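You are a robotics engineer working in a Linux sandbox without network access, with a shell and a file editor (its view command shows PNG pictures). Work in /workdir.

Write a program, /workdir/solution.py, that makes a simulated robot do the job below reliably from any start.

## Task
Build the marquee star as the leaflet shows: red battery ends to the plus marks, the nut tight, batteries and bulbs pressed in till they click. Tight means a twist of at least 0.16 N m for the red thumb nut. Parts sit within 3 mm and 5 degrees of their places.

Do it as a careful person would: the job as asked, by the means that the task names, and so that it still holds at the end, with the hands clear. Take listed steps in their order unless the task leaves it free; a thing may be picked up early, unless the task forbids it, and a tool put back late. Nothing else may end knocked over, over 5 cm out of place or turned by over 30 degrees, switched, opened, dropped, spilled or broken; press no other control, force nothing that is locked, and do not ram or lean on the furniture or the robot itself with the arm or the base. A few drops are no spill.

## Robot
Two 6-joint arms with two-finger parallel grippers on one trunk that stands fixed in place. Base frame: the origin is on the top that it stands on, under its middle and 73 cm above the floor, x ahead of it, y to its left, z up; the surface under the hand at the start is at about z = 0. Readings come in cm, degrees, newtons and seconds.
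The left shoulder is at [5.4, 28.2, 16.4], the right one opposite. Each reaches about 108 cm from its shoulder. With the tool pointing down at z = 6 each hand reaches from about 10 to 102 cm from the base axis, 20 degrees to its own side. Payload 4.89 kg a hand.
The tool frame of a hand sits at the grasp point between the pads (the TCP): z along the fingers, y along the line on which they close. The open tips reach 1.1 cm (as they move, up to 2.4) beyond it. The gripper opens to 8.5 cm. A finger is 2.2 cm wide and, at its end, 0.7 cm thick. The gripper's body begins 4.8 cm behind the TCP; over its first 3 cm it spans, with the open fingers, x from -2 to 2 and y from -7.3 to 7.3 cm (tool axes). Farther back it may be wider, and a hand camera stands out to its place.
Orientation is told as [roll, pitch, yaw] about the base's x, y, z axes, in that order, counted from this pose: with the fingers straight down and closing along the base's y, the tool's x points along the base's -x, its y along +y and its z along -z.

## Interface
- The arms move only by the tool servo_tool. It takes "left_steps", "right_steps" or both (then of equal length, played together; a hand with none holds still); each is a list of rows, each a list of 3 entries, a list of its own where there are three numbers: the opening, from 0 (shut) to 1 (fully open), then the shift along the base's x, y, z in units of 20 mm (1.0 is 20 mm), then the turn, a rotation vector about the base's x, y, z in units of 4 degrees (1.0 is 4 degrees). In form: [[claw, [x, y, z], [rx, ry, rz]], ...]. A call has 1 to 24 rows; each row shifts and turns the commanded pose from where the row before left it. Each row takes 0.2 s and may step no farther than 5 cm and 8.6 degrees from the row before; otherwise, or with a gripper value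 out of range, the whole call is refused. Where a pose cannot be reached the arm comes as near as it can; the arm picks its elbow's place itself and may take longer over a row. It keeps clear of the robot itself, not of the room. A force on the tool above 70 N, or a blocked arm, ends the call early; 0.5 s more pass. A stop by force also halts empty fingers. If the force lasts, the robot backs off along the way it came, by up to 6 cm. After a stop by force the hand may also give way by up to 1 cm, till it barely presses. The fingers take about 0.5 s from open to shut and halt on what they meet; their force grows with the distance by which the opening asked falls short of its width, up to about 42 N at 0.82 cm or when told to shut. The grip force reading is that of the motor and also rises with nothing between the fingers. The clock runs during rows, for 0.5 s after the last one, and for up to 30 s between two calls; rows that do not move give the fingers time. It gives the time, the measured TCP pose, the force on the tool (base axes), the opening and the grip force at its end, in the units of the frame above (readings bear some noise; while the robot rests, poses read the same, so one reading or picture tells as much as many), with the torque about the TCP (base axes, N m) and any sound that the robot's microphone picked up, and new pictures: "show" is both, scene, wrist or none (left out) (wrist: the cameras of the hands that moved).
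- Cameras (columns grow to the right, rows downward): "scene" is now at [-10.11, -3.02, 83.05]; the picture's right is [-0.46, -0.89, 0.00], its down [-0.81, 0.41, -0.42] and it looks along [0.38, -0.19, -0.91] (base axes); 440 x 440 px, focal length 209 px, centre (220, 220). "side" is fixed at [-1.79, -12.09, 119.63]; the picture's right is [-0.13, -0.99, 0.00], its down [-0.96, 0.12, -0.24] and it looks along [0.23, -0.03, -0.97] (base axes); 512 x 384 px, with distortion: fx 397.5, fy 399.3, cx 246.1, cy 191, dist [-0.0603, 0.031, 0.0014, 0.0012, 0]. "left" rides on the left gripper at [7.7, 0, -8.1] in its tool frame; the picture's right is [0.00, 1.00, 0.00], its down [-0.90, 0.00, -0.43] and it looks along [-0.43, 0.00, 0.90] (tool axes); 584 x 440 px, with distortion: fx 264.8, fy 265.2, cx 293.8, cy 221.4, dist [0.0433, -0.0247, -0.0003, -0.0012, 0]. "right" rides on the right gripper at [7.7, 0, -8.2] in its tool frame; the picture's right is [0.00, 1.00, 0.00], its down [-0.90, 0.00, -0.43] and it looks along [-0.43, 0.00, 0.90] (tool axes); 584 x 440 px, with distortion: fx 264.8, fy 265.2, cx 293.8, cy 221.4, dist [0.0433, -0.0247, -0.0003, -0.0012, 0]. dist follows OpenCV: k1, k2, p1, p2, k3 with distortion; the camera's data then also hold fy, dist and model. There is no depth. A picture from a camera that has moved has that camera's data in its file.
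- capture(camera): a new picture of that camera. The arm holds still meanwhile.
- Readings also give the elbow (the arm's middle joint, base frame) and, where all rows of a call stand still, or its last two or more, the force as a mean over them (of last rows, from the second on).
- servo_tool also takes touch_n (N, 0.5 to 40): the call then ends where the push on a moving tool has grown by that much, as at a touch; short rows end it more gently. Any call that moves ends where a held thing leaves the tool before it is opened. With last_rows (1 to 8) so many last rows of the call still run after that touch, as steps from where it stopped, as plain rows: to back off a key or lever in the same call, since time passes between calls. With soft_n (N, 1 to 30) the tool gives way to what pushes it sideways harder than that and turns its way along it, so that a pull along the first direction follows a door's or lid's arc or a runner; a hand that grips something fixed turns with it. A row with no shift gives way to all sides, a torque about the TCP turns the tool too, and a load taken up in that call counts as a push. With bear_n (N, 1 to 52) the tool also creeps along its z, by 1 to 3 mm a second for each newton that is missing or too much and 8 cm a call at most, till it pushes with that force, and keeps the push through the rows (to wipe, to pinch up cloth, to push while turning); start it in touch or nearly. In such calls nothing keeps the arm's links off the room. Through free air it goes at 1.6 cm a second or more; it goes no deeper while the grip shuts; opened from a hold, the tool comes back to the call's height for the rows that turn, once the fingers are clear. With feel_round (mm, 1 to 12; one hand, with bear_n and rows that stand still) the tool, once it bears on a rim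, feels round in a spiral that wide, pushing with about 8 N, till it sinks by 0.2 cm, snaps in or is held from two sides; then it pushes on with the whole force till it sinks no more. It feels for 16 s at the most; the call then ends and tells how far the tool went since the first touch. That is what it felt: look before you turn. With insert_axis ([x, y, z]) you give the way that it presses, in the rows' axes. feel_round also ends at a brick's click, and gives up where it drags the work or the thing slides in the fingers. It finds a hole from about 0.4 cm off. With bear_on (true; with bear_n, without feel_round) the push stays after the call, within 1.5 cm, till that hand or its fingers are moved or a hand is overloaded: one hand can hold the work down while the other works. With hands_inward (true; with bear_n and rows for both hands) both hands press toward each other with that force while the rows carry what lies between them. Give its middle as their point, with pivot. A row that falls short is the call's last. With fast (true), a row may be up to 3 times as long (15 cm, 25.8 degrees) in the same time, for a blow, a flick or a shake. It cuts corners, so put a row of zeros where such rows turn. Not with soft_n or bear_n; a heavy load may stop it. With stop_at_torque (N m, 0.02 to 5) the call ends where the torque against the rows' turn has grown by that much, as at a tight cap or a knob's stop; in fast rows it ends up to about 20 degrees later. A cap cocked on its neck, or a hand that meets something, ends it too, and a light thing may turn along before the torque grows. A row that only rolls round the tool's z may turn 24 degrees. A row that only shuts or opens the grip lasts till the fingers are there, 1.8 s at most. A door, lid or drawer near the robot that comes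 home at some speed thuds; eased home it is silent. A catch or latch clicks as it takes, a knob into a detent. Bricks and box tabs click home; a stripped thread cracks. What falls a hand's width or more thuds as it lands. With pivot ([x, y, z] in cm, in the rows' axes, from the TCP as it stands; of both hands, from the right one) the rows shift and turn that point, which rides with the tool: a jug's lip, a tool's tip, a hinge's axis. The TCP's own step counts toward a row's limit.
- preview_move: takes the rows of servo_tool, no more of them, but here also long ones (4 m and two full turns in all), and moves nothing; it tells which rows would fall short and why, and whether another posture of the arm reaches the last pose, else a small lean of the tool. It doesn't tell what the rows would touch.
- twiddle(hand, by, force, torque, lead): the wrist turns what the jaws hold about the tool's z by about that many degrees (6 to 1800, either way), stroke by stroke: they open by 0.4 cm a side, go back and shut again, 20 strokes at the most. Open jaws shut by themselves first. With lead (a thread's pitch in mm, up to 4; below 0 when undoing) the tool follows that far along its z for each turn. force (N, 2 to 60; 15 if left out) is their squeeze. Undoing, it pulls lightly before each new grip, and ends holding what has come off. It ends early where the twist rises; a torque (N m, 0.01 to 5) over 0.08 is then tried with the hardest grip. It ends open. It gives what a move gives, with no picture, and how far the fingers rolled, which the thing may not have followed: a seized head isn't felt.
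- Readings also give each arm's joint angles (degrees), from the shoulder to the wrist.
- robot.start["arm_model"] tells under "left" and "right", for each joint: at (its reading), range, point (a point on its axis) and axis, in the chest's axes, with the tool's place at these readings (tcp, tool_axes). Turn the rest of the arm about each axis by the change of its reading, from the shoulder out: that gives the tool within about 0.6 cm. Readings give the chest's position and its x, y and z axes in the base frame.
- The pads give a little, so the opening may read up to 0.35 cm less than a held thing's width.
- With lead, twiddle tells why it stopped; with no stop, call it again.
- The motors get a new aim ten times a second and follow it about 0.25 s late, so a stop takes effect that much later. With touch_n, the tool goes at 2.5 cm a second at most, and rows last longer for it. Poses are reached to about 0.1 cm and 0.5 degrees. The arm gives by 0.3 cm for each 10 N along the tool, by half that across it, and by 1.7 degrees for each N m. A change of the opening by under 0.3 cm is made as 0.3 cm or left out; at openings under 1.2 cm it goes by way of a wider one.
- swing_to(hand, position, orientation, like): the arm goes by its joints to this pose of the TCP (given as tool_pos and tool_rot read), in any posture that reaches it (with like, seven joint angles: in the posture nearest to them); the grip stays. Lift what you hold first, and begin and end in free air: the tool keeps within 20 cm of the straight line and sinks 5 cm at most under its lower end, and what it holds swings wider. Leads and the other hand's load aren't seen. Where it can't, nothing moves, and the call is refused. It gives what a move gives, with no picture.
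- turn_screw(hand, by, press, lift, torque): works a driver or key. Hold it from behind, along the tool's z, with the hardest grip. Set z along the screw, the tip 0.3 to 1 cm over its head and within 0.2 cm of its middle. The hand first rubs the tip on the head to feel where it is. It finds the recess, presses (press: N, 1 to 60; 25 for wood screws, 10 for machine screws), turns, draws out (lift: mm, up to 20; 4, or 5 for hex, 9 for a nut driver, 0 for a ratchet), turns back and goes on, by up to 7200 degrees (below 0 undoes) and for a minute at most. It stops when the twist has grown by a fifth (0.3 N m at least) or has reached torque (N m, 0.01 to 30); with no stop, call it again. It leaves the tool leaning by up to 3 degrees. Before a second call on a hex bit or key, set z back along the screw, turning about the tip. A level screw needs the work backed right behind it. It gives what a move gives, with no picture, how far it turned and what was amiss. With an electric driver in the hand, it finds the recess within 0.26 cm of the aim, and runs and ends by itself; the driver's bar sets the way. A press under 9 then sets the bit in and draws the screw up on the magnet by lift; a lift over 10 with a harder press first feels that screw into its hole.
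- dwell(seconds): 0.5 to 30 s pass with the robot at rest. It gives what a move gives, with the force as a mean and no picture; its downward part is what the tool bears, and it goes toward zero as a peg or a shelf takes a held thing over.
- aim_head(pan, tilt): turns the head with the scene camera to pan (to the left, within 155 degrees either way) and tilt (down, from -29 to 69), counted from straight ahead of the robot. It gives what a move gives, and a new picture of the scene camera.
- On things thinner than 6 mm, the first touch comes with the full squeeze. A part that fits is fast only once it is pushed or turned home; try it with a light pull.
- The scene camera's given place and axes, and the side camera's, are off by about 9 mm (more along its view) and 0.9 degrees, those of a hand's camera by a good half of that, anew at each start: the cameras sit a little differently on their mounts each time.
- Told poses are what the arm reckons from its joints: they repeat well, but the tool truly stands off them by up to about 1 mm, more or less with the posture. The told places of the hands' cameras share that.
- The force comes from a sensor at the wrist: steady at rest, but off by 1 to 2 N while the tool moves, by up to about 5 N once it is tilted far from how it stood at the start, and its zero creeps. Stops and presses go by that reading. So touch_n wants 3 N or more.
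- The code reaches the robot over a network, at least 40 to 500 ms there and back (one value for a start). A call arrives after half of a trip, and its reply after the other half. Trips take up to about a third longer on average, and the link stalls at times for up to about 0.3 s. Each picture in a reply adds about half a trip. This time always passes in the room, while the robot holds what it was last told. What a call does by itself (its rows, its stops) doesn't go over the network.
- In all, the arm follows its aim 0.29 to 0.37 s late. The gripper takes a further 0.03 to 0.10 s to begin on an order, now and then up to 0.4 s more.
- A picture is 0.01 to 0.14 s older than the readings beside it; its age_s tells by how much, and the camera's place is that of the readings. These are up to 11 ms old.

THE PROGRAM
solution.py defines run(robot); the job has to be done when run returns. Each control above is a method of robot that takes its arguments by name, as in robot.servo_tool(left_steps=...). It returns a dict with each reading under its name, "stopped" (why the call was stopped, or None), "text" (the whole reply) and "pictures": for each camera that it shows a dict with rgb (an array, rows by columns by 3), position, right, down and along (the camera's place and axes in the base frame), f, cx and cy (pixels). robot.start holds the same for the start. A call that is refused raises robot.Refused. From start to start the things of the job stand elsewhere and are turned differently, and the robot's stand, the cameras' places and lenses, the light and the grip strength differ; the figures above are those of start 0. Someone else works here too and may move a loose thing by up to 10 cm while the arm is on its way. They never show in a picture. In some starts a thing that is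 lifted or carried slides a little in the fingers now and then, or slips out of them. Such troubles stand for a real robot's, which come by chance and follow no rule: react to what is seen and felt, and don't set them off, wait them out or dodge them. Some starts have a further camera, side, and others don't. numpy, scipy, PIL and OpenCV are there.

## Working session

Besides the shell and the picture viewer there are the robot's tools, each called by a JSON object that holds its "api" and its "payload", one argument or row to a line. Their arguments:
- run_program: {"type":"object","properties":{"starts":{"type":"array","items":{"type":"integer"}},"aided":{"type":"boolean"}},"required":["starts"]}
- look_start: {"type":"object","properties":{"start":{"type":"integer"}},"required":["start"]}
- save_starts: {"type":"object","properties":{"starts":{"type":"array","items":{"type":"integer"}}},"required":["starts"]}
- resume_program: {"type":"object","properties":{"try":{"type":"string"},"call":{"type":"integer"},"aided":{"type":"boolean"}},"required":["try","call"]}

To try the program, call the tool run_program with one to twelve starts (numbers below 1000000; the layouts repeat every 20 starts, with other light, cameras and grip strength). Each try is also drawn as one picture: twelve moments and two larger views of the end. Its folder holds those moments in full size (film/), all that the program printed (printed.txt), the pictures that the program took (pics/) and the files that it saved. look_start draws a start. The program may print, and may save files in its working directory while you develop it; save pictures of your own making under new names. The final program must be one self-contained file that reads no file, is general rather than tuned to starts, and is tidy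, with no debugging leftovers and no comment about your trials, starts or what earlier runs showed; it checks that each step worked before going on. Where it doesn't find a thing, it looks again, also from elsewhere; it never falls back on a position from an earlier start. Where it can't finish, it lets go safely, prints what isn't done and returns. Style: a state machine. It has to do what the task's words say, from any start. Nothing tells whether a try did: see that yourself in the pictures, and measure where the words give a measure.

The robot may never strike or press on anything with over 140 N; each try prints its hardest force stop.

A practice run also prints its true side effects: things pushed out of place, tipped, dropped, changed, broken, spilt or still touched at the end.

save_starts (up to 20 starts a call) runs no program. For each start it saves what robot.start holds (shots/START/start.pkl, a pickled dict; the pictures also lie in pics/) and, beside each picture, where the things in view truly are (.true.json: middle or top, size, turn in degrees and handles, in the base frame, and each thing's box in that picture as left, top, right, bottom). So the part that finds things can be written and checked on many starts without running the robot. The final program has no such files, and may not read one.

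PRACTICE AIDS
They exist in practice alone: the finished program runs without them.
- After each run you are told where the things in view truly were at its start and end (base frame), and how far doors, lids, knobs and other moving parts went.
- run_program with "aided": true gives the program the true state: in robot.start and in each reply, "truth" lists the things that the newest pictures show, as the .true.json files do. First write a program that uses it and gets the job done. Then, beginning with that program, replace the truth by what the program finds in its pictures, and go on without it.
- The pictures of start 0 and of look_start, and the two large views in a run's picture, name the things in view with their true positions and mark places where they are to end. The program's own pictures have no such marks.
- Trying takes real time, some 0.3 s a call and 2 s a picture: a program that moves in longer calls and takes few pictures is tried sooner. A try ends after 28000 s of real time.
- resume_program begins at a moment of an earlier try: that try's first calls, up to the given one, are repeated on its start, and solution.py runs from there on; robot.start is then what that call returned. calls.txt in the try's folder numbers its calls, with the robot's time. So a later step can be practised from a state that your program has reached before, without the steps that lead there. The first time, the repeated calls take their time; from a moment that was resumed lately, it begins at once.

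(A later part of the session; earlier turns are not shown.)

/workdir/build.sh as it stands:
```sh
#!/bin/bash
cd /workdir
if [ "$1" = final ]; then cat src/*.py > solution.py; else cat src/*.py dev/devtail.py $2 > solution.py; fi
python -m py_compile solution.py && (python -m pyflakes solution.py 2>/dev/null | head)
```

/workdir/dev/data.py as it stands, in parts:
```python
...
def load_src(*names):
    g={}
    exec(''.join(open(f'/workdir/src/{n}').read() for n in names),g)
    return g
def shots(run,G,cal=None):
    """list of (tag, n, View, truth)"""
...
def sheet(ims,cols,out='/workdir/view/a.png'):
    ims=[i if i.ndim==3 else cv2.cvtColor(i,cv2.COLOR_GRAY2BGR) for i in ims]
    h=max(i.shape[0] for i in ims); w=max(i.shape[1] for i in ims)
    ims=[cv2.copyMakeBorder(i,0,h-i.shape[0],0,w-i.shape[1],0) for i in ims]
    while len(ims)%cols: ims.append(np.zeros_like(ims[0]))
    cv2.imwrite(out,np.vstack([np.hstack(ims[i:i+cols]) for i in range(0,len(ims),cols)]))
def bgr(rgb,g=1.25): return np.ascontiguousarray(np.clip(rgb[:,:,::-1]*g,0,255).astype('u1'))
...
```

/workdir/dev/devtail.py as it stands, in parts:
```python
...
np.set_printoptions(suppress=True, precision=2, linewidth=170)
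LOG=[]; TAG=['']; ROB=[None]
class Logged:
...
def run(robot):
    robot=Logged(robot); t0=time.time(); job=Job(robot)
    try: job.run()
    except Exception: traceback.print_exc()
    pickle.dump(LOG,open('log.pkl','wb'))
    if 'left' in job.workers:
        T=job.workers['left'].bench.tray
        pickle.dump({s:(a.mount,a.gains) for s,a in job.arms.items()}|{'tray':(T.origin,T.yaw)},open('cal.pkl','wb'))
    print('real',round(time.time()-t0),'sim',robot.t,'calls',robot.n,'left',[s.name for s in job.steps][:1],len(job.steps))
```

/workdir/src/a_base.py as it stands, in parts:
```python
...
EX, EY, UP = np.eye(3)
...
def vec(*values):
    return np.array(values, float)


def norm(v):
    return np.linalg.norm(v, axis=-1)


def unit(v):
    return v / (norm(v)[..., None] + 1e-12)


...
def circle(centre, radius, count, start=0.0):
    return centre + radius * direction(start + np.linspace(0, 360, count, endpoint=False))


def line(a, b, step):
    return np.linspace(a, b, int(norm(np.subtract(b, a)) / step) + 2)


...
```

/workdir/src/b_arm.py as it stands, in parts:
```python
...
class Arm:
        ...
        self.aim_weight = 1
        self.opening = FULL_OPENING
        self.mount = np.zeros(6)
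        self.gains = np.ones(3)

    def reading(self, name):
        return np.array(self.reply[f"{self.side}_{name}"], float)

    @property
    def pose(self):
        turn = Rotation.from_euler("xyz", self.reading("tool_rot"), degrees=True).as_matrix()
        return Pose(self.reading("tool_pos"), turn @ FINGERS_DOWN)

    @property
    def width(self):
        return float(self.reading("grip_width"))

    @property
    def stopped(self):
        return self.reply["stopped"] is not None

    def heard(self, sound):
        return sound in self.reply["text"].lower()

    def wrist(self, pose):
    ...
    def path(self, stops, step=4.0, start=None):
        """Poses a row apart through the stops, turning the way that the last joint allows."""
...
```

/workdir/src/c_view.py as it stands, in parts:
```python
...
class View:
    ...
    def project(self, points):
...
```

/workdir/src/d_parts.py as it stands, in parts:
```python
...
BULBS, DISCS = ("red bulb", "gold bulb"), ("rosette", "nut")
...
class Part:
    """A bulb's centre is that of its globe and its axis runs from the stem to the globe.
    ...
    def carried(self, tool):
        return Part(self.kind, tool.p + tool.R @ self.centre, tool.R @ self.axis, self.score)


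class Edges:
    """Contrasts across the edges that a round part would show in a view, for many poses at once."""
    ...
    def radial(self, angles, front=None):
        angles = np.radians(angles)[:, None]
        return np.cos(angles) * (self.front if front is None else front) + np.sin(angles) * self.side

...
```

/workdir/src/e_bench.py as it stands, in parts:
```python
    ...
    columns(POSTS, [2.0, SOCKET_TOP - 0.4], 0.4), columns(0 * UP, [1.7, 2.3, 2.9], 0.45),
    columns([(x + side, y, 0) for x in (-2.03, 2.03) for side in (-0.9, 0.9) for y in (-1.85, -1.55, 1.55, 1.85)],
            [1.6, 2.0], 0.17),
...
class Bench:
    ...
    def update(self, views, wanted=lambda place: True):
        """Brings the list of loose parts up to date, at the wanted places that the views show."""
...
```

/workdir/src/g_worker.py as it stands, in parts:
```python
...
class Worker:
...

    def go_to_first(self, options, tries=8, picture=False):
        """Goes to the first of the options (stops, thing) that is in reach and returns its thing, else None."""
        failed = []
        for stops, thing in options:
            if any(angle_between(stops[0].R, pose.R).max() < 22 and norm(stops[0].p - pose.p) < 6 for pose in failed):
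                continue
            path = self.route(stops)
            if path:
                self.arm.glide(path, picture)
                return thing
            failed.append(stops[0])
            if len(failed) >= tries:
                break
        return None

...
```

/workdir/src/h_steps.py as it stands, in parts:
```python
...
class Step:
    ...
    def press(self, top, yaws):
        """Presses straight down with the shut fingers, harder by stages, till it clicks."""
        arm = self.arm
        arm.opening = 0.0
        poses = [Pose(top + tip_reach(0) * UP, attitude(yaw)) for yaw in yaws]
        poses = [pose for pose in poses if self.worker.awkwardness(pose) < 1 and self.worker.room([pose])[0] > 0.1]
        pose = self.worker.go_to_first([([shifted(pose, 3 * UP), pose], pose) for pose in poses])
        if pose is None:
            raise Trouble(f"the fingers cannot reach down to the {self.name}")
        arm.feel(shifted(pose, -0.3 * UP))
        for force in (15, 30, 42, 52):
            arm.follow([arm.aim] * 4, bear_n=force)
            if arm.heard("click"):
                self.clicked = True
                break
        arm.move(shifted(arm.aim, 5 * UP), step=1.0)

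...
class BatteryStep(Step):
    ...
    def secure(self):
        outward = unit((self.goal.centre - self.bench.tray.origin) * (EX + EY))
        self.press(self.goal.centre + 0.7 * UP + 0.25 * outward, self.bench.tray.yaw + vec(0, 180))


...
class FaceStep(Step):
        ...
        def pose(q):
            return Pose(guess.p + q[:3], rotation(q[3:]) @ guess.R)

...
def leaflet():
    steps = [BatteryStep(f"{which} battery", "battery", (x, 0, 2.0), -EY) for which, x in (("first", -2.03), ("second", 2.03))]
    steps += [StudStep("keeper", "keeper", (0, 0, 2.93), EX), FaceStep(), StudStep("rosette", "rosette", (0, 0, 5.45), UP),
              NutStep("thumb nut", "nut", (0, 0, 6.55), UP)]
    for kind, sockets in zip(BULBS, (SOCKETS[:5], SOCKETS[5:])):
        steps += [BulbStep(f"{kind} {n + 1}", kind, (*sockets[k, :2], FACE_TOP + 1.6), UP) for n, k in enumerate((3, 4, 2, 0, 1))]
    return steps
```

```bash
cd /workdir && cat runs/010_start1/printed.txt | cut -c1-260 | head -90; ls runs/010_start1 start0 start0/pics
```

```text
== :find_tray [0 0]
    [13] no: left hand would fall short: row 8 (row 8: joint 3 at its end (1 is at the shoulder); short by 0.5 cm and 1.0 d
    [14] no: left hand would fall short: row 22, 23, 24 (row 22: joint 3 at its end (1 is at the shoulder); short by 0.5 cm
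CAL left 6 [ 0.05  0.08  0.54 -0.14  0.19  0.16] Frame(origin=array([ 33.13, -22.07,  -0.05]), yaw=np.float64(-0.03408296046934637)) 0.10257648602748759
PARTS ['bat', 'bat', 'gol', 'gol', 'gol', 'gol', 'gol', 'kee', 'nut', 'red', 'red', 'red', 'red', 'red', 'ros']
== first battery:locate [28 49.9]
  part [48.44 28.55  0.71] [ 0.99 -0.16  0.05] 0.65 true [48.5, 28.6, 0.7] err [-0.06 -0.05  0.01] tilt 0 yaw -9.0 z [0.0, 1.4]
== first battery:take [31 60.1]
    [35 67.0] {'touch_n': 4.0} [50.33, 28.24, 2.77] F [-0.4, -0.6, 1.3] w 2.79 
    [36 68.1] servo_t [50.33, 28.24, 2.78] F [-0.4, -0.7, 1.2] w 1.41 
== first battery:fit [37 70.2]
  inhand [40] [ 1.34 -0.06  2.67] [-0.97  0.   -0.23] moved [-0.17 -0.06  0.27] 1.3 s 0.59 lean,yaw 12.0 -90.0 true [31.2, -21.9, 8.8] err [-0.03 -0.18 -0.33] tilt 3 yaw -90.0 z [8.0, 9.7]
  inhand [42] [ 1.3  -0.06  2.68] [-0.97  0.   -0.24] moved [-0.05  0.    0.  ] 0.6 s 0.61 lean,yaw 13.0 -90.0 true [31.3, -21.8, 9.2] err [-0.05 -0.19 -0.39] tilt 5 yaw -90.0 z [8.3, 10.1]
    [45 85.2] {'touch_n': 3.0} [31.3, -23.9, 5.3] F [-0.7, -0.8, 0.3] w 1.41 
    [46 86.3] servo_t [31.3, -23.9, 5.3] F [-0.9, -0.8, 0.3] w 1.85 
== first battery:secure [47 88.6]
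    [50 96.1] {'touch_n': 4.0} [30.9, -21.94, 5.72] F [-0.3, -0.7, 0.7] w 0.0 stopped in row 12 (left hand): touch
    [51 97.7] {'bear_n': 15} [30.95, -21.93, 5.16] F [-2.1, 3.1, 10.2] w 0.0 heard: snap
    [52 99.2] {'bear_n': 30} [30.95, -21.95, 5.15] F [-6.0, 7.7, 29.6] w 0.0 
    [53 100.7] {'bear_n': 42} [30.95, -21.97, 5.14] F [-7.9, 11.4, 41.0] w 0.0 
    [54 102.2] {'bear_n': 52} [30.95, -21.99, 5.11] F [-9.6, 14.4, 51.9] w 0.0 
== first battery:check [55 104.1]
CHECK first battery [-1.93  0.09  2.19] [-0.02 -1.    0.06] 0.6595367
  goal [ 31.1  -22.07   1.95] true [31.3, -22.0, 2.1] err [-0.2  -0.07 -0.15] tilt 11 yaw -91.0 z [1.3, 2.9]
== second battery:locate [58 107.9]
    [59] no: left hand would fall short: row 24 (row 24: the arm would meet the robot's body; short by 0.4 cm and 0.0 degre
    [60] no: left hand would fall short: row 24 (row 24: the arm would meet the robot's body; short by 0.4 cm and 0.0 degre
  part [22.06 28.89  0.6 ] [-0.75 -0.66  0.  ] 0.64 true [22.1, 28.9, 0.7] err [-0.04 -0.01 -0.1 ] tilt 0 yaw -139.0 z [0.0, 1.4]
== second battery:take [63 114.6]
    [64] no: left hand would fall short: row 10, 11, 12 (row 10: the arm would meet the robot's body; short by 0.6 cm and 0
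    [65] no: left hand would fall short: row 22, 23, 24 (row 22: the arm would meet the robot's body; short by 0.6 cm and 0
    [66] no: left hand would fall short: row 22, 23, 24 (row 22: the arm would meet the robot's body; short by 0.6 cm and 0
    [67] no: left hand would fall short: row 23, 24 (row 23: the arm would meet the robot's body; short by 0.6 cm and 0.0 d
    [68] no: left hand would fall short: row 23, 24 (row 23: the arm would meet the robot's body; short by 1.6 cm and 0.0 d
    [69] no: left hand would fall short: row 24 (row 24: the arm would meet the robot's body; short by 4.0 cm and 0.0 degre
    [70] no: left hand would fall short: row 11, 12 (row 11: the arm would meet the robot's body; short by 1.6 cm and 0.0 d
    [71] no: left hand would fall short: row 23, 24 (row 23: the arm would meet the robot's body; short by 1.6 cm and 0.0 d
second battery: the fingers cannot get at the battery
== second battery:recover [71 114.6]
real 134 sim 114.6 calls 71 left ['second battery'] 15
runs/010_start1:
cal.pkl
calls.txt
film
film.png
log.pkl
pics
printed.txt
solution.py

start0:
pics

start0/pics:
000_left.json
000_left.png
000_right.json
000_right.png
000_scene.json
000_scene.png
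000_side.json
000_side.png
```

View /workdir/start0/pics/000_scene.png

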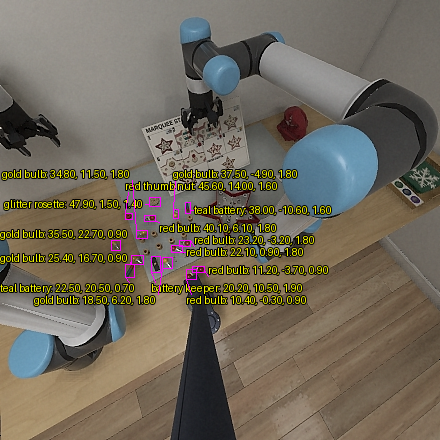

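View /workdir/runs/010_start1/film.png

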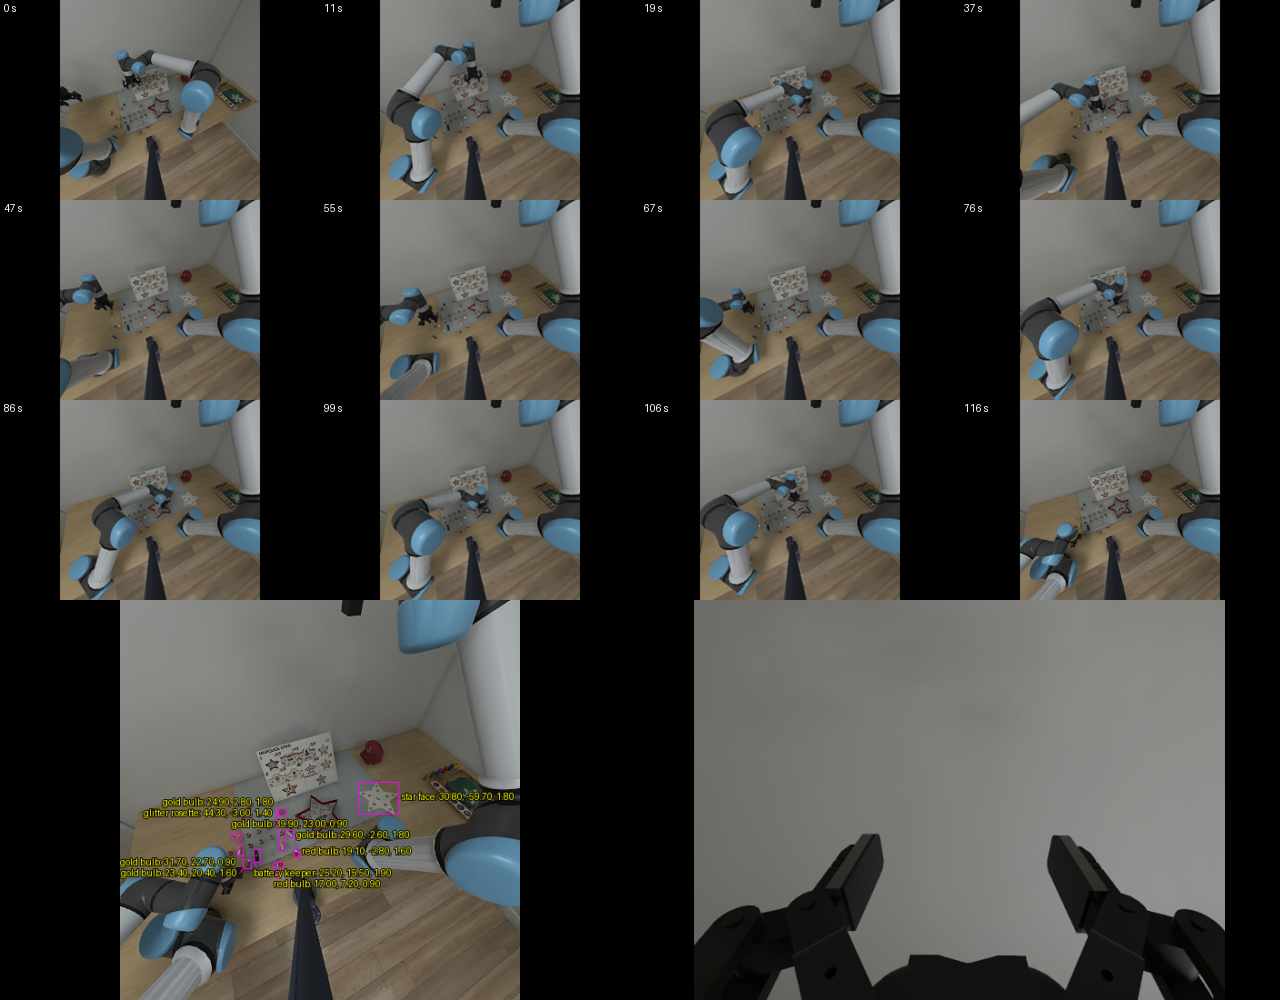

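```bash
cd /workdir && ls shots | head -30; cat dev/data.py; python - <<'E'
import json,glob,numpy as np
for s in range(20):
    T={}
    for f in glob.glob(f'shots/{s}/pics/*.true.json'):
        d=json.load(open(f))
        d=d if isinstance(d,list) else d.get('things',d)
        for t in d:
            T[(t['name'],tuple(t['centre']) if 'centre' in t else None)]=t
    out=[(k[0][:12],k[1][:2]) for k in T if k[1] and any(w in k[0] for w in('bulb','batt','nut','rose'))]
    print(s,len(out),'near foot:',[(n,c) for n,c in out if np.hypot(c[0]-6,c[1]-42)<27 or c[0]<16])
E
python - <<'E'
import pickle
d=pickle.load(open('/workdir/shots/0/start.pkl','rb'))
print(d['arm_model'])
E
```

```text
0
1
10
11
12
13
14
15
16
17
18
19
2
3
4
5
6
7
8
9
import pickle, json, glob, os, sys, cv2, numpy as np
def load_src(*names):
    g={}
    exec(''.join(open(f'/workdir/src/{n}').read() for n in names),g)
    return g
def shots(run,G,cal=None):
    """list of (tag, n, View, truth)"""
    d=f'/workdir/runs/{run}'
    log=pickle.load(open(d+'/log.pkl','rb'))
    cal=cal or pickle.load(open(d+'/cal.pkl','rb'))
    out=[]
    files={}
    for f in sorted(glob.glob(d+'/pics/*.json')):
        j=json.load(open(f))
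        if 'position' in j: files.setdefault((f[:-5].split('_')[-1],)+tuple(np.round(j['position'],1)),[]).append(f[:-5]+'.png')
    for n,tag,name,kw,r in log:
        for c,p in r['pictures'].items():
            if c not in cal: continue
            cands=[(np.linalg.norm(np.array(k[1:])-p['position']),abs(int(os.path.basename(f)[:3])-n),f) for k,fs in files.items() if k[0]==c for f in fs]
            f=min(cands,key=lambda t:(t[0]>0.12,t[1]))[2]
            p=dict(p); p['rgb']=cv2.imread(f)[:,:,::-1].copy()
            pose=G['Pose'](np.array(r[c+'_tool_pos']),G['Rotation'].from_euler('xyz',r[c+'_tool_rot'],degrees=True).as_matrix()@G['FINGERS_DOWN'])
            v=G['View'](p,cal[c][0],cal[c][1],pose,r[c+'_grip_width']); v.tag=tag; v.n=n; v.truth=r.get('truth'); v.side=c; v.file=f
            out.append(v)
    return out,cal
def sheet(ims,cols,out='/workdir/view/a.png'):
    ims=[i if i.ndim==3 else cv2.cvtColor(i,cv2.COLOR_GRAY2BGR) for i in ims]
    h=max(i.shape[0] for i in ims); w=max(i.shape[1] for i in ims)
    ims=[cv2.copyMakeBorder(i,0,h-i.shape[0],0,w-i.shape[1],0) for i in ims]
    while len(ims)%cols: ims.append(np.zeros_like(ims[0]))
    cv2.imwrite(out,np.vstack([np.hstack(ims[i:i+cols]) for i in range(0,len(ims),cols)]))
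def bgr(rgb,g=1.25): return np.ascontiguousarray(np.clip(rgb[:,:,::-1]*g,0,255).astype('u1'))
RUNS=['009_start%d'%i for i in (0,1,2,3,5,6,7,8,11,13,15,18)]
0 15 near foot: [('red bulb', (11.2, -3.7)), ('red bulb', (10.4, -0.3))]
1 15 near foot: [('teal battery', (22.1, 28.9))]
2 15 near foot: []
3 15 near foot: [('red bulb', (15.7, -10.9))]
4 15 near foot: [('teal battery', (12.9, -2.8)), ('gold bulb', (23.8, 23.6))]
5 15 near foot: [('battery keep', (25.2, 25.5)), ('teal battery', (15.0, 0.2)), ('red bulb', (27.1, 29.9)), ('gold bulb', (31.0, 33.3))]
6 15 near foot: []
7 15 near foot: [('red bulb', (23.9, 25.7))]
8 15 near foot: [('teal battery', (14.9, 2.9)), ('red bulb', (14.1, -1.4)), ('gold bulb', (13.1, -15.3))]
9 15 near foot: [('teal battery', (18.5, 23.6))]
10 15 near foot: [('red bulb', (24.5, 26.0))]
11 15 near foot: [('gold bulb', (22.4, 20.7))]
12 15 near foot: [('red bulb', (14.6, 5.2)), ('gold bulb', (22.4, 23.2))]
13 15 near foot: []
14 15 near foot: [('red bulb', (22.5, 26.9)), ('gold bulb', (18.0, 23.9))]
15 15 near foot: [('gold bulb', (19.4, 19.3)), ('gold bulb', (19.6, 23.4))]
16 15 near foot: []
17 15 near foot: [('red bulb', (15.5, -1.5)), ('gold bulb', (26.5, 26.3))]
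18 15 near foot: []
19 15 near foot: []
{'left': {'at': [2.63, 10.96, 0.0, 82.1, 93.09, 89.92, 2.71], 'range': [[-170.0, 170.0], [-95.0, 112.0], [0.0, 0.0], [2.0, 164.0], [-66.0, 273.0], [-170.0, 170.0], [-175.0, 175.0]], 'point': [[6.0, 42.0, 0.0], [5.37, 28.21, 0.0], [5.37, 28.21, 0.0], [14.04, 40.93, 41.73], [53.14, 39.14, 39.64], [52.56, 26.45, 39.64], [62.55, 25.97, 29.65]], 'axis': [[0.0, 0.0, -1.0], [0.0459, 0.9989, 0.0], [0.0, 0.0, 0.0], [0.0459, 0.9989, 0.0], [-0.0459, -0.9989, 0.0], [0.9989, -0.0459, 0.0007], [-0.0006, 0.0015, 1.0]], 'slides': [False, False, False, False, False, False, False], 'tcp': [62.56, 25.95, 15.44], 'tool_axes': [[-1.0, -0.0014, -0.0006], [-0.0014, 1.0, -0.0015], [0.0006, -0.0015, -1.0]]}, 'right': {'at': [3.15, -5.95, 0.0, 103.84, 97.88, 90.0, 3.14], 'range': [[-170.0, 170.0], [-95.0, 112.0], [0.0, 0.0], [2.0, 164.0], [-66.0, 273.0], [-170.0, 170.0], [-175.0, 175.0]], 'point': [[6.0, -42.0, 0.0], [5.24, -28.22, 0.0], [5.24, -28.22, 0.0], [1.56, -41.54, 42.27], [40.33, -39.41, 36.9], [39.63, -26.73, 36.9], [49.62, -26.18, 26.9]], 'axis': [[0.0, 0.0, 1.0], [-0.055, 0.9985, 0.0], [0.0, 0.0, 0.0], [-0.055, 0.9985, 0.0], [0.055, -0.9985, 0.0], [-0.9985, -0.055, 0.0001], [-0.0001, 0.0, -1.0]], 'slides': [False, False, False, False, False, False, False], 'tcp': [49.62, -26.18, 12.69], 'tool_axes': [[-1.0, -0.0002, 0.0001], [-0.0002, 1.0, 0.0], [-0.0001, 0.0, -1.0]]}}
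```

```bash
cd /workdir && python - <<'E'
import re
def sub(f,a,b,n=1):
    s=open(f).read(); assert s.count(a)>=1,(f,a); open(f,'w').write(s.replace(a,b) if n==0 else s.replace(a,b,n))
sub('src/b_arm.py','''    def heard(self, sound):
        return sound in self.reply["text"].lower()
''','''    @property
    def clicked(self):
        return any(sound in self.reply["text"].partition("heard:")[2] for sound in ("snap", "click"))
''')
sub('src/h_steps.py','arm.heard("click")','arm.clicked')
sub('src/h_steps.py','(x, 0, 2.0), -EY) for which, x in (("first", -2.03), ("second", 2.03))','(x, 0, 2.1), -EY) for which, x in (("first", -1.9), ("second", 1.9))')
sub('src/h_steps.py','(0, 0, 2.93)','(0, 0, 3.03)')
sub('src/h_steps.py','0.25 * outward','0.1 * outward')
sub('src/e_bench.py','for x in (-2.03, 2.03)','for x in (-1.9, 1.9)',0)
sub('src/g_worker.py','tries=8, picture','tries=30, picture')
sub('src/g_worker.py','.max() < 22 and norm(stops[0].p - pose.p) < 6','.max() < 12 and norm(stops[0].p - pose.p) < 1.5')
sub('dev/devtail.py','LOG=[]; TAG','''_out=[]; _say=print
def print(*a):
    s=' '.join(str(x) for x in a); _out.append(s)
    if not s.startswith((' ','==','CAL','CHECK','FACE','FIND','PARTS')): _say(s[:200])
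LOG=[]; TAG''')
sub('dev/devtail.py',"    except Exception: traceback.print_exc()\n","    except Exception: _say(traceback.format_exc()[-600:])\n    open('log.txt','w').write('\\n'.join(_out)+'\\n')\n")
E
./build.sh
```

```text
(no output)
```

{"api": "run_program", "payload": {
  "starts": [1,2,6,13],
  "aided": true
}}

```text
start 1: the program ran to its end; ended at 80 s after 40 calls; force stops 0; side effects: mq cell is still touched; picture: runs/011_start1/film.png
truly, at the start (base frame, cm): battery keeper middle [25.2, 15.5, 1.9], turned -90.0 degrees; star face middle [30.8, -59.7, 1.8], turned -117.0 degrees; glitter rosette middle [44.3, -3.0, 1.4], turned 54.0 degrees; teal battery middle [22.1, 28.9, 0.7], turned -139.0 degrees; teal battery middle [48.5, 28.6, 0.7], turned -9.0 degrees; red thumb nut middle [53.4, 13.9, 1.6], turned -112.0 degrees; red bulb middle [17.0, 7.2, 0.9], turned -158.0 degrees; red bulb middle [31.5, 28.2, 0.9], turned 155.0 degrees; red bulb middle [50.9, 2.9, 1.8], turned 138.0 degrees; red bulb middle [49.4, 17.6, 1.8], turned 55.0 degrees; red bulb middle [19.2, -2.7, 1.6], turned -150.0 degrees; gold bulb middle [29.6, -2.6, 1.8], turned 157.0 degrees; gold bulb middle [39.9, 23.0, 0.9], turned 118.0 degrees; gold bulb middle [31.7, 22.7, 0.9], turned 103.0 degrees; gold bulb middle [24.9, 2.9, 1.8], turned 75.0 degrees; gold bulb middle [23.4, 20.4, 1.6], turned 69.0 degrees
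truly, at the end (base frame, cm): battery keeper middle [25.2, 15.5, 1.9], turned -90.0 degrees; star face middle [30.8, -59.7, 1.8], turned -117.0 degrees; glitter rosette middle [44.3, -3.0, 1.4], turned 54.0 degrees; teal battery middle [22.1, 28.9, 0.7], turned -139.0 degrees; teal battery middle [31.3, -22.0, 9.0], turned -90.0 degrees; red thumb nut middle [53.4, 13.9, 1.6], turned -112.0 degrees; red bulb middle [17.0, 7.2, 0.9], turned -158.0 degrees; red bulb middle [31.5, 28.2, 0.9], turned 155.0 degrees; red bulb middle [50.9, 2.9, 1.8], turned 138.0 degrees; red bulb middle [49.4, 17.6, 1.8], turned 55.0 degrees; red bulb middle [19.2, -2.7, 1.6], turned -150.0 degrees; gold bulb middle [29.6, -2.6, 1.8], turned 157.0 degrees; gold bulb middle [39.9, 23.0, 0.9], turned 118.0 degrees; gold bulb middle [31.7, 22.7, 0.9], turned 103.0 degrees; gold bulb middle [24.9, 2.9, 1.8], turned 75.0 degrees; gold bulb middle [23.4, 20.4, 1.6], turned 69.0 degrees
first battery: the battery cannot go in as it is held
real 84 sim 80.0 calls 40 left ['first battery'] 16

start 2: the program ran to its end; ended at 82 s after 52 calls; force stops 0; side effects: mq cell is still touched; picture: runs/011_start2/film.png
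truly, at the start (base frame, cm): battery keeper middle [25.2, 5.5, 1.9], turned -90.0 degrees; star face middle [25.4, -65.4, 1.8], turned 40.0 degrees; glitter rosette middle [52.1, -3.3, 1.4], turned 136.0 degrees; teal battery middle [43.1, -1.0, 1.6], turned -77.0 degrees; teal battery middle [34.1, 9.5, 1.6], turned 171.0 degrees; red thumb nut middle [43.2, 18.2, 0.7], turned 179.0 degrees; red bulb middle [35.8, 3.6, 1.8], turned 169.0 degrees; red bulb middle [21.6, 15.2, 0.9], turned 15.0 degrees; red bulb middle [17.1, -0.4, 0.9], turned 150.0 degrees; red bulb middle [49.2, -9.8, 1.8], turned 94.0 degrees; red bulb middle [53.8, 6.2, 1.8], turned 65.0 degrees; gold bulb middle [30.3, -6.2, 1.8], turned 140.0 degrees; gold bulb middle [34.5, 16.0, 0.9], turned 109.0 degrees; gold bulb middle [42.7, -11.9, 1.8], turned 45.0 degrees; gold bulb middle [19.2, -18.9, 1.3], turned 127.0 degrees; gold bulb middle [43.0, 13.9, 0.9], turned 129.0 degrees
truly, at the end (base frame, cm): battery keeper middle [25.2, 5.5, 1.9], turned -90.0 degrees; star face middle [25.4, -65.4, 1.8], turned 40.0 degrees; glitter rosette middle [52.1, -3.3, 1.4], turned 136.0 degrees; teal battery middle [31.3, -32.1, 8.9], turned -90.0 degrees; teal battery middle [34.1, 9.5, 1.6], turned 171.0 degrees; red thumb nut middle [43.2, 18.2, 0.7], turned 179.0 degrees; red bulb middle [35.8, 3.6, 1.8], turned 169.0 degrees; red bulb middle [21.6, 15.2, 0.9], turned 15.0 degrees; red bulb middle [17.1, -0.4, 0.9], turned 150.0 degrees; red bulb middle [49.2, -9.8, 1.8], turned 94.0 degrees; red bulb middle [53.8, 6.2, 1.8], turned 65.0 degrees; gold bulb middle [30.3, -6.2, 1.8], turned 140.0 degrees; gold bulb middle [34.5, 16.0, 0.9], turned 109.0 degrees; gold bulb middle [42.7, -11.9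, 1.8], turned 45.0 degrees; gold bulb middle [19.2, -18.9, 1.3], turned 127.0 degrees; gold bulb middle [43.0, 13.9, 0.9], turned 129.0 degrees
first battery: the battery cannot go in as it is held
real 86 sim 82.2 calls 52 left ['first battery'] 16

start 6: the program ran to its end; ended at 77 s after 52 calls; force stops 0; side effects: mq cell is still touched; picture: runs/011_start6/film.png
truly, at the start (base frame, cm): battery keeper middle [25.2, 5.5, 1.9], turned -90.0 degrees; star face middle [24.4, -61.5, 1.8], turned -7.0 degrees; glitter rosette middle [45.4, 19.6, 0.5], turned -154.0 degrees; teal battery middle [29.1, 19.2, 0.7], turned -179.0 degrees; teal battery middle [36.2, -0.6, 1.6], turned 12.0 degrees; red thumb nut middle [41.4, 7.9, 1.6], turned 89.0 degrees; red bulb middle [36.6, 3.9, 1.8], turned 51.0 degrees; red bulb middle [23.7, -15.0, 1.8], turned 151.0 degrees; red bulb middle [45.0, -0.5, 1.8], turned -13.0 degrees; red bulb middle [20.4, 10.9, 1.5], turned 58.0 degrees; red bulb middle [53.2, -4.5, 1.8], turned -163.0 degrees; gold bulb middle [43.8, -11.5, 1.8], turned -61.0 degrees; gold bulb middle [33.8, -5.8, 1.8], turned 88.0 degrees; gold bulb middle [46.2, 13.8, 0.9], turned 88.0 degrees; gold bulb middle [49.5, -7.4, 1.8], turned 19.0 degrees; gold bulb middle [23.2, 10.7, 1.3], turned 162.0 degrees
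truly, at the end (base frame, cm): battery keeper middle [25.2, 5.5, 1.9], turned -90.0 degrees; star face middle [24.4, -61.5, 1.8], turned -7.0 degrees; glitter rosette middle [45.4, 19.6, 0.5], turned -154.0 degrees; teal battery middle [29.1, 19.2, 0.7], turned -179.0 degrees; teal battery middle [31.3, -32.2, 8.8], turned -90.0 degrees; red thumb nut middle [41.4, 7.9, 1.6], turned 89.0 degrees; red bulb middle [36.6, 3.9, 1.8], turned 51.0 degrees; red bulb middle [23.7, -15.0, 1.8], turned 151.0 degrees; red bulb middle [45.0, -0.5, 1.8], turned -13.0 degrees; red bulb middle [20.4, 10.9, 1.5], turned 58.0 degrees; red bulb middle [53.2, -4.5, 1.8], turned -163.0 degrees; gold bulb middle [43.8, -11.5, 1.8], turned -61.0 degrees; gold bulb middle [33.8, -5.8, 1.8], turned 88.0 degrees; gold bulb middle [46.2, 13.8, 0.9], turned 88.0 degrees; gold bulb middle [49.5, -7.4, 1.8], turned 19.0 degrees; gold bulb middle [23.2, 10.7, 1.3], turned 162.0 degrees
first battery: the battery was not seen in the fingers
real 82 sim 77.3 calls 52 left ['first battery'] 16

start 13: the program ran to its end; ended at 282 s after 124 calls; force stops 0; side effects: none; picture: runs/011_start13/film.png
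truly, at the start (base frame, cm): battery keeper middle [25.2, 15.5, 1.9], turned -90.0 degrees; star face middle [31.9, -55.0, 1.8], turned -54.0 degrees; glitter rosette middle [34.2, 11.0, 1.4], turned 91.0 degrees; teal battery middle [18.7, -3.2, 1.3], turned -1.0 degrees; teal battery middle [47.8, -4.5, 1.6], turned -170.0 degrees; red thumb nut middle [48.1, 1.0, 1.6], turned -163.0 degrees; red bulb middle [22.8, 9.7, 1.8], turned 147.0 degrees; red bulb middle [45.6, 21.3, 0.9], turned 99.0 degrees; red bulb middle [33.9, -1.0, 1.8], turned 169.0 degrees; red bulb middle [52.7, 15.3, 1.8], turned 93.0 degrees; red bulb middle [26.7, -2.5, 1.8], turned 110.0 degrees; gold bulb middle [18.7, 5.3, 0.9], turned 170.0 degrees; gold bulb middle [40.7, 12.4, 1.8], turned -137.0 degrees; gold bulb middle [43.5, 8.1, 1.8], turned -146.0 degrees; gold bulb middle [29.5, 20.8, 1.3], turned 133.0 degrees; gold bulb middle [23.4, 20.5, 1.3], turned 92.0 degrees
truly, at the end (base frame, cm): battery keeper middle [33.1, -22.2, 3.0], turned -90.0 degrees; star face middle [31.9, -55.0, 1.8], turned -54.0 degrees; glitter rosette middle [34.2, 11.0, 1.4], turned 91.0 degrees; teal battery middle [35.2, -22.1, 2.1], turned -89.0 degrees; teal battery middle [31.0, -22.1, 2.1], turned -91.0 degrees; red thumb nut middle [48.1, 1.0, 1.6], turned -163.0 degrees; red bulb middle [22.8, 9.7, 1.8], turned 148.0 degrees; red bulb middle [45.6, 21.3, 0.9], turned 99.0 degrees; red bulb middle [33.9, -1.0, 1.8], turned 170.0 degrees; red bulb middle [52.7, 15.3, 1.8], turned 92.0 degrees; red bulb middle [26.7, -2.5, 1.8], turned 111.0 degrees; gold bulb middle [18.7, 5.3, 0.9], turned 169.0 degrees; gold bulb middle [40.7, 12.4, 1.8], turned -137.0 degrees; gold bulb middle [43.5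, 8.1, 1.8], turned -147.0 degrees; gold bulb middle [29.6, 20.7, 1.3], turned 124.0 degrees; gold bulb middle [23.4, 20.5, 1.3], turned 98.0 degrees
real 391 sim 281.8 calls 124 left ['star face'] 13
```

```bash
cd /workdir; for s in 1 2 6; do echo "--- $s"; tail -n +4 runs/011_start$s/log.txt | cut -c1-230 | grep -v 'no: '| tail -9; done; echo; cut -c1-230 runs/011_start13/log.txt | tail -n +4
```

```text
--- 1
== first battery:locate [28 50.7]
  part [48.42 28.54  0.65] [ 0.99 -0.15  0.03] 0.66 true [48.5, 28.6, 0.7] err [-0.08 -0.06 -0.05] tilt 0 yaw -9.0 z [0.0, 1.4]
== first battery:take [31 62.4]
    [35 69.3] {'touch_n': 4.0} [50.36, 28.2, 2.63] F [-0.7, -0.1, 0.3] w 2.79 
    [36 70.4] servo_t [50.36, 28.2, 2.63] F [-0.5, -1.0, 0.5] w 1.41 
== first battery:fit [37 72.5]
  inhand [40] [ 1.37 -0.05  2.55] [-0.97 -0.   -0.24] moved [-0.15 -0.05  0.15] 1.8 s 0.58 lean,yaw 12.0 -90.0 true [31.3, -22.0, 9.0] err [-0.06 -0.15 -0.4 ] tilt 3 yaw -90.0 z [8.1, 9.8]
first battery: the battery cannot go in as it is held
== first battery:recover [40 80.0]
--- 2
== first battery:locate [41 53.6]
  part [43.13 -0.93  1.62] [ 0.22 -0.98  0.01] 0.67 true [43.1, -1.0, 1.6] err [0.03 0.07 0.02] tilt 11 yaw -77.0 z [0.8, 2.4]
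== first battery:take [44 66.1]
    [48 73.7] {'touch_n': 4.0} [43.62, -2.82, 3.58] F [-0.3, 0.4, 0.5] w 2.83 
    [49 74.9] servo_t [43.62, -2.81, 3.59] F [0.1, 0.2, 0.6] w 1.36 
== first battery:fit [50 77.2]
  inhand [52] [ 1.34 -0.09  2.61] [-0.97  0.   -0.24] moved [-0.17 -0.09  0.21] 2.0 s 0.53 lean,yaw 12.0 -90.0 true [31.3, -32.1, 8.9] err [-0.01 -0.1  -0.27] tilt 11 yaw -90.0 z [8.1, 9.8]
first battery: the battery cannot go in as it is held
== first battery:recover [52 82.2]
--- 6
PARTS ['bat', 'bat', 'gol', 'gol', 'gol', 'gol', 'gol', 'kee', 'nut', 'red', 'red', 'red', 'red', 'red', 'ros']
== first battery:locate [41 49.8]
  part [36.1  -0.69  1.7 ] [0.98 0.21 0.04] 0.66 true [36.2, -0.6, 1.6] err [-0.1  -0.09  0.1 ] tilt 11 yaw 12.0 z [0.8, 2.4]
== first battery:take [44 61.1]
    [48 69.4] {'touch_n': 4.0} [34.1, -1.08, 3.57] F [-0.6, 0.3, 0.9] w 2.4 
    [49 70.5] servo_t [34.1, -1.08, 3.57] F [-0.6, 0.3, 1.1] w 1.37 
== first battery:fit [50 72.4]
first battery: the battery was not seen in the fingers
== first battery:recover [52 77.3]

CAL left 6 [ 0.03  0.36 -0.22  0.05 -0.46 -0.11] Frame(origin=array([ 33.26, -21.86,  -0.07]), yaw=np.float64(0.034239136803514536)) 0.07171681494202176
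PARTS ['bat', 'bat', 'gol', 'gol', 'gol', 'gol', 'gol', 'kee', 'nut', 'red', 'red', 'red', 'red', 'red', 'ros']
== first battery:locate [28 56.9]
    [31 71.0] servo_t [43.0, -9.69, 11.02] F [0.4, 0.8, 0.0] w 4.04 
  part [47.9  -4.3   1.57] [-0.99 -0.17  0.02] 0.73 true [47.8, -4.5, 1.6] err [ 0.1   0.2  -0.03] tilt 11 yaw -170.0 z [0.8, 2.4]
== first battery:take [32 72.9]
    [36 81.3] {'touch_n': 4.0} [46.0, -4.57, 3.55] F [0.4, 0.8, 0.1] w 2.84 
    [37 82.6] servo_t [46.01, -4.57, 3.58] F [0.6, 1.0, 0.6] w 1.36 
== first battery:fit [38 85.0]
  inhand [40] [1.43 0.01 2.58] [-0.97 -0.   -0.23] moved [-0.08  0.01  0.18] 1.4 s 0.55 lean,yaw 12.0 -90.0 true [31.3, -22.0, 8.9] err [ 0.07  0.12 -0.33] tilt 14 yaw -90.0 z [8.0, 9.8]
    [43 95.7] {'touch_n': 3.0} [31.37, -23.79, 5.3] F [-0.6, -0.2, 0.1] w 1.36 
    [44 97.1] servo_t [31.39, -23.79, 5.28] F [-0.3, -0.2, 0.6] w 1.76 
== first battery:secure [45 99.6]
    [48 107.8] {'touch_n': 4.0} [31.25, -21.7, 5.7] F [0.4, 0.0, 0.2] w 0.0 stopped in row 13 (left hand): touch
    [49 109.5] {'bear_n': 15} [31.31, -21.75, 5.16] F [-2.3, 4.2, 8.9] w 0.0 heard: snap
== first battery:check [50 111.9]
CHECK first battery [-1.92  0.14  2.23] [-0.02 -1.    0.07] 0.6629993
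  goal [ 31.36 -21.86   2.03] true [31.3, -22.0, 2.1] err [ 0.06  0.14 -0.07] tilt 4 yaw -91.0 z [1.4, 2.9]
== second battery:locate [53 116.3]
  part [18.73 -3.21  1.23] [ 0.95 -0.01  0.32] 0.65 true [18.7, -3.3, 1.3] err [ 0.03  0.09 -0.07] tilt 20 yaw -1.0 z [-0.2, 2.8]
== second battery:take [56 122.2]
    [60 130.8] {'touch_n': 4.0} [19.98, -3.21, 3.79] F [-0.3, 0.7, -0.4] w 2.68 
    [61 132.1] servo_t [19.98, -3.21, 3.79] F [-0.3, 0.7, -0.3] w 1.36 
== second battery:fit [62 134.4]
  inhand [64] [1.51 0.02 2.76] [-0.97 -0.   -0.24] moved [-0.    0.02  0.36] 1.9 s 0.67 lean,yaw 12.0 -90.0 true [35.1, -21.8, 9.0] err [ 0.1  -0.02 -0.55] tilt 12 yaw -90.0 z [8.0, 9.9]
  inhand [66] [1.5  0.02 2.77] [-0.98  0.   -0.22] moved [-0.01 -0.    0.  ] 1.3 s 0.68 lean,yaw 14.0 -90.0 true [35.1, -21.9, 9.3] err [ 0.09  0.01 -0.46] tilt 12 yaw -90.0 z [8.3, 10.4]
    [69 148.2] {'touch_n': 3.0} [35.16, -23.96, 4.94] F [0.1, 0.1, 1.3] w 1.36 stopped in row 8 (left hand): touch
    [70 149.5] servo_t [35.16, -23.95, 4.94] F [-0.1, 0.1, 0.9] w 1.84 
== second battery:secure [71 152.0]
    [74 160.2] {'touch_n': 4.0} [35.29, -21.9, 5.67] F [-0.2, 0.3, 0.4] w 0.0 stopped in row 13 (left hand): touch
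    [75 161.9] {'bear_n': 15} [35.36, -21.88, 5.14] F [-0.6, 6.2, 11.5] w 0.0 heard: snap
== second battery:check [76 164.3]
CHECK second battery [2.12 0.13 2.23] [ 0.02 -1.    0.06] 0.6450677
  goal [ 35.16 -21.86   2.03] true [35.3, -22.0, 2.1] err [-0.14  0.14 -0.07] tilt 11 yaw -89.0 z [1.3, 2.9]
== keeper:locate [79 168.9]
  part [25.23 15.62  1.73] [-1.    0.   -0.01] 0.66 true [25.2, 15.5, 1.9] err [ 0.03  0.12 -0.17] tilt 0 yaw -90.0 z [1.7, 2.2]
== keeper:take [82 175.6]
    [86 184.6] {'touch_n': 4.0} [25.26, 15.61, 3.71] F [0.4, 0.2, 0.2] w 3.28 
    [87 185.9] servo_t [25.28, 15.51, 3.76] F [0.3, -3.1, 1.2] w 1.8 
== keeper:fit [88 188.2]
  inhand [90] [-0.02  0.12  1.97] [ 1.   -0.01  0.05] moved [-0.02  0.12 -0.05] 2.9 s 0.57 lean,yaw 0.0 0.0 true [33.2, -21.9, 8.5] err [ 0.08  0.19 -0.14] tilt 0 yaw -90.0 z [8.3, 8.8]
    [92 200.9] {'touch_n': 4.0} [33.37, -21.97, 5.39] F [0.2, 0.3, 0.5] w 1.8 stopped in row 23 (left hand): touch
    [93 210.5] {'bear_n': 8, 'feel_round': 4} [33.2, -22.1, 4.81] F [-0.1, 0.2, -0.3] w 1.8 the left tool went since the first touch: [-0.19, -0.11, -0.53] | stopped in row 1 (left hand): it sank and bears again, or is held from t
    [94 211.6] {'touch_n': 4.0} [33.23, -22.11, 4.81] F [0.0, 0.1, -0.4] w 1.8 
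    [95 213.0] servo_t [33.23, -22.11, 4.81] F [0.1, 0.1, -0.4] w 2.24 
== keeper:secure [96 215.5]
== keeper:check [96 215.5]
CHECK keeper [-0.06 -0.06  3.15] [ 0.99 -0.04 -0.11] 0.50384647
  goal [ 33.26 -21.86   2.96] true [33.1, -22.2, 3.0] err [ 0.16  0.34 -0.04] tilt 1 yaw -90.0 z [2.8, 3.3]
CAL right 5 [-0.22 -0.7  -0.03 -0.15 -0.2   0.43] Frame(origin=array([ 32.94, -22.21,   0.03]), yaw=np.float64(-0.2638942057010836)) 0.08476986951498588
== star face:locate [111 253.2]
FIND FACE Frame(origin=array([  3.55, -38.34,   0.  ]), yaw=np.float64(-28.0)) 1.0
FIND FACE Frame(origin=array([  5.92, -76.87,   0.  ]), yaw=np.float64(-36.0)) 1.0
FIND FACE Frame(origin=array([  3.42, -38.36,   0.  ]), yaw=np.float64(26.0)) 1.0
FIND FACE Frame(origin=array([ 59.08, -50.87,   0.  ]), yaw=np.float64(-36.0)) 1.0
FIND FACE Frame(origin=array([  3.33, -38.72,   0.  ]), yaw=np.float64(-36.0)) 1.0
FIND FACE Frame(origin=array([46.14,  4.73,  0.  ]), yaw=np.float64(-12.0)) 0.33171636
== star face:search [123 276.5]
== star face:finish [123 276.5]
```

```bash
cd /workdir && sed -n 1,30p dev/t5.py | cut -c1-220; cat > dev/common.py <<'E'
import sys; sys.path.insert(0,'/workdir/dev')
from data import *
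G=load_src(*sorted(os.listdir('/workdir/src')))
globals().update({k:v for k,v in G.items() if not k.startswith('__') and k!='run'})
np.set_printoptions(suppress=True,precision=2,linewidth=170)
def outline_pts(p,v):
    e=Edges(v,p.centre[None],p.axis[None],0); pts=[]
    def circ(al,r): return (e.centre+al*e.axis+r*e.radial(np.arange(0,360,12)))[0]
    if p.kind in BULBS:
        pts=[(e.centre+1.12*e.radial(np.arange(0,360,10),np.cross(e.sight,e.side)))[0],circ(-1.09,.86),circ(-1.59,.86),circ(-3.58,.45)]
    elif p.kind=='battery': pts=[circ(a,.7) for a in(-2.45,1.0,2.45)]
    elif p.kind=='nut': pts=[circ(.65,1.23),circ(-.3,1.23),circ(.65,.28)]
    elif p.kind=='rosette': pts=[circ(.3,2.12),circ(-.3,2.12),circ(.45,.335)]
    elif p.kind=='keeper':
        l=unit(np.cross(UP,p.axis)); t=p.centre+.2*np.cross(p.axis,l)
        c=[t+a*2.9*p.axis+b*.9*l for a,b in((1,1),(1,-1),(-1,-1),(-1,1),(1,1))]
        pts=[line(a,b,.2) for a,b in zip(c,c[1:])]+[t+.48*(np.cos(a)*l+np.sin(a)*p.axis)[None] for a in np.arange(20)*np.pi/10]
    return np.vstack(pts)
def crop(v,centre,half=70,z=3,parts=(),pts=(),g=1.25):
    u=v.project(centre).round().astype(int); im=cv2.copyMakeBorder(bgr(v.rgb,g),300,300,300,300,0)
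    u=np.clip(u,-200,[780,640])
    im=cv2.resize(im[u[1]+300-half:u[1]+300+half,u[0]+300-half:u[0]+300+half],None,fx=z,fy=z,interpolation=cv2.INTER_CUBIC)
    cols=[(0,255,0),(255,255,0),(255,0,255)]
    for k,P in enumerate([outline_pts(p,v) for p in parts]+list(pts)):
        for q in (v.project(P)-u+half+.5)*z-.5: cv2.circle(im,tuple(int(round(x)) for x in q),1,cols[k%3],-1)
    return im
def inhand(run):
    """(view, before, after)"""
    V,cal=shots(run,G); log=pickle.load(open(f'/workdir/runs/{run}/log.pkl','rb')); out=[]
    for n,tag,name,kw,r in log:
        if tag=='inhand':
            v=[v for v in V if v.n<=n][-1]; k=kw['before'][0]
            out.append((v,Part(*kw['before']),Part(k,*kw['after'])))
    return out
E
cat > /tmp/a.py <<'E'
from common import *
ims=[]
for run in ('011_start1','011_start2','011_start13'):
    for v,b,a in inhand(run):
        ims.append(crop(v,b.carried(v.tool).centre,90,2,[b.carried(v.tool),a.carried(v.tool)]))
V,_=shots('011_start6',G); v=V[-1]; ims.append(crop(v,v.tool.p+v.tool.R@vec(1.5,0,2.4),90,2))
sheet(ims[:4]+ims[5:],3)
E
PYTHONPATH=dev python /tmp/a.py
```

```text
from data import *
import time
G=load_src('a_base.py','b_arm.py','c_view.py','d_parts.py','e_bench.py'); globals().update(G)
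np.set_printoptions(suppress=True,precision=2,linewidth=170)
KIND={'battery keeper':'keeper','teal battery':'battery','red thumb nut':'nut','glitter rosette':'rosette','red bulb':'red bulb','gold bulb':'gold bulb'}
rs=np.random.default_rng(1); res={}; ims=[]
def drawpart(v,p,sc=3,h=42):
    c=p.at(-1.2) if 'bulb' in p.kind else p.centre
    u=v.project(c).round().astype(int); im=cv2.resize(bgr(cv2.getRectSubPix(v.rgb,(2*h+1,2*h+1),(float(u[0]),float(u[1])))),None,fx=sc,fy=sc,interpolation=cv2.INTER_CUBIC)
    pts=[]
    e=Edges(v,p.centre[None],p.axis[None],0); old=e.across
    def rec(image,points,out): pts.append(points[0]); return old(image,points,out)
    e.across=rec; SCORES[p.kind](e)
    for q in v.project(np.vstack(pts)): cv2.circle(im,tuple(((q-u+h+.5)*sc-.5).round().astype(int)),1,(0,255,0),-1)
    return im
if __name__=='__main__':
  for run in RUNS:
    V,cal=shots(run,G); errs=[]
    for t in sorted({v.tag for v in V if v.tag.startswith('close')}):
        S=[v for v in V if v.tag==t]
        c=np.mean([v.eye+19*(v.tool.R@np.array([-np.sin(np.radians(12)),0,np.cos(np.radians(12))])) for v in S],0)
        T=min([x for x in S[0].truth if x['name'] in KIND],key=lambda x:norm(x['centre']-c)); k=KIND[T['name']]; C=np.array(T['centre'])
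        g=C.copy()
        if 'bulb' in k:
            P=C+circle(np.zeros(3),1.15,36); v=S[0]; m=cv2.GaussianBlur(v.red if 'red' in k else v.gold,(0,0),6)
            g=P[v.sample(m,v.project(P)[None])[0].argmax()]
        g=g+rs.normal(size=3)*[.2,.2,.35]
        t0=time.time()
        p=Bench(Frame(*cal['tray'])).identify(k,g,S)
        dt=time.time()-t0Traceback (most recent call last):
  File "/tmp/a.py", line 1, in <module>
    from common import *
  File "/workdir/dev/common.py", line 2, in <module>
    from data import *
  File "/workdir/dev/data.py", line 1, in <module>
    import pickle, json, glob, os, sys, cv2, numpy as np
ModuleNotFoundError: No module named 'cv2'
```

View /workdir/view/a.png

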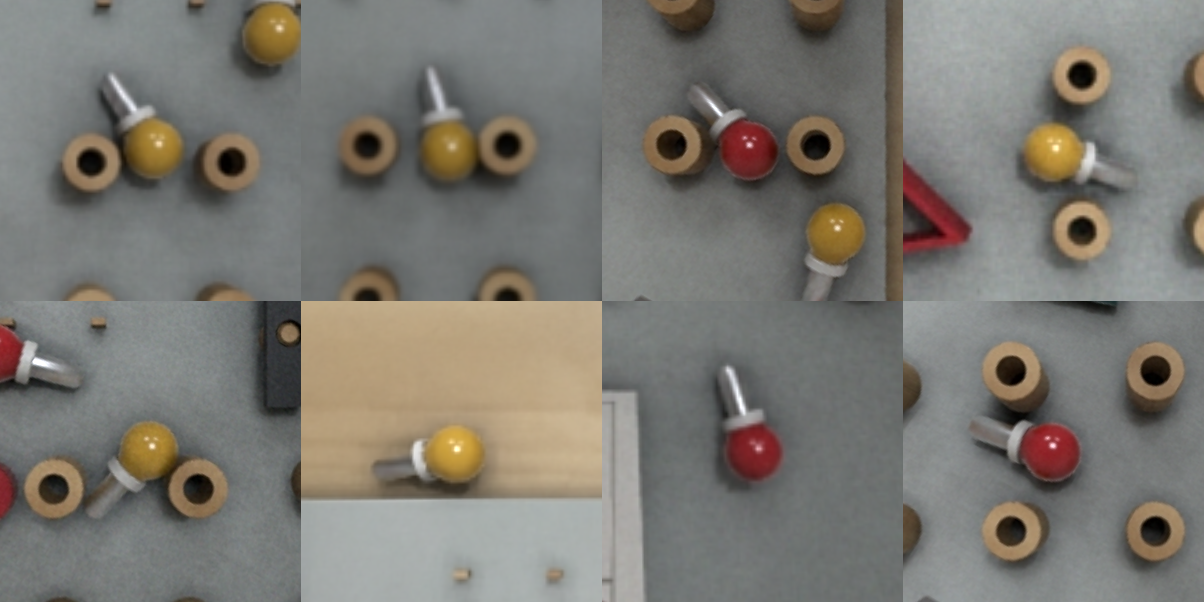

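```bash
cd /workdir && cp /tmp/a.py dev/a.py && python dev/a.py
```

```text
(no output)
```

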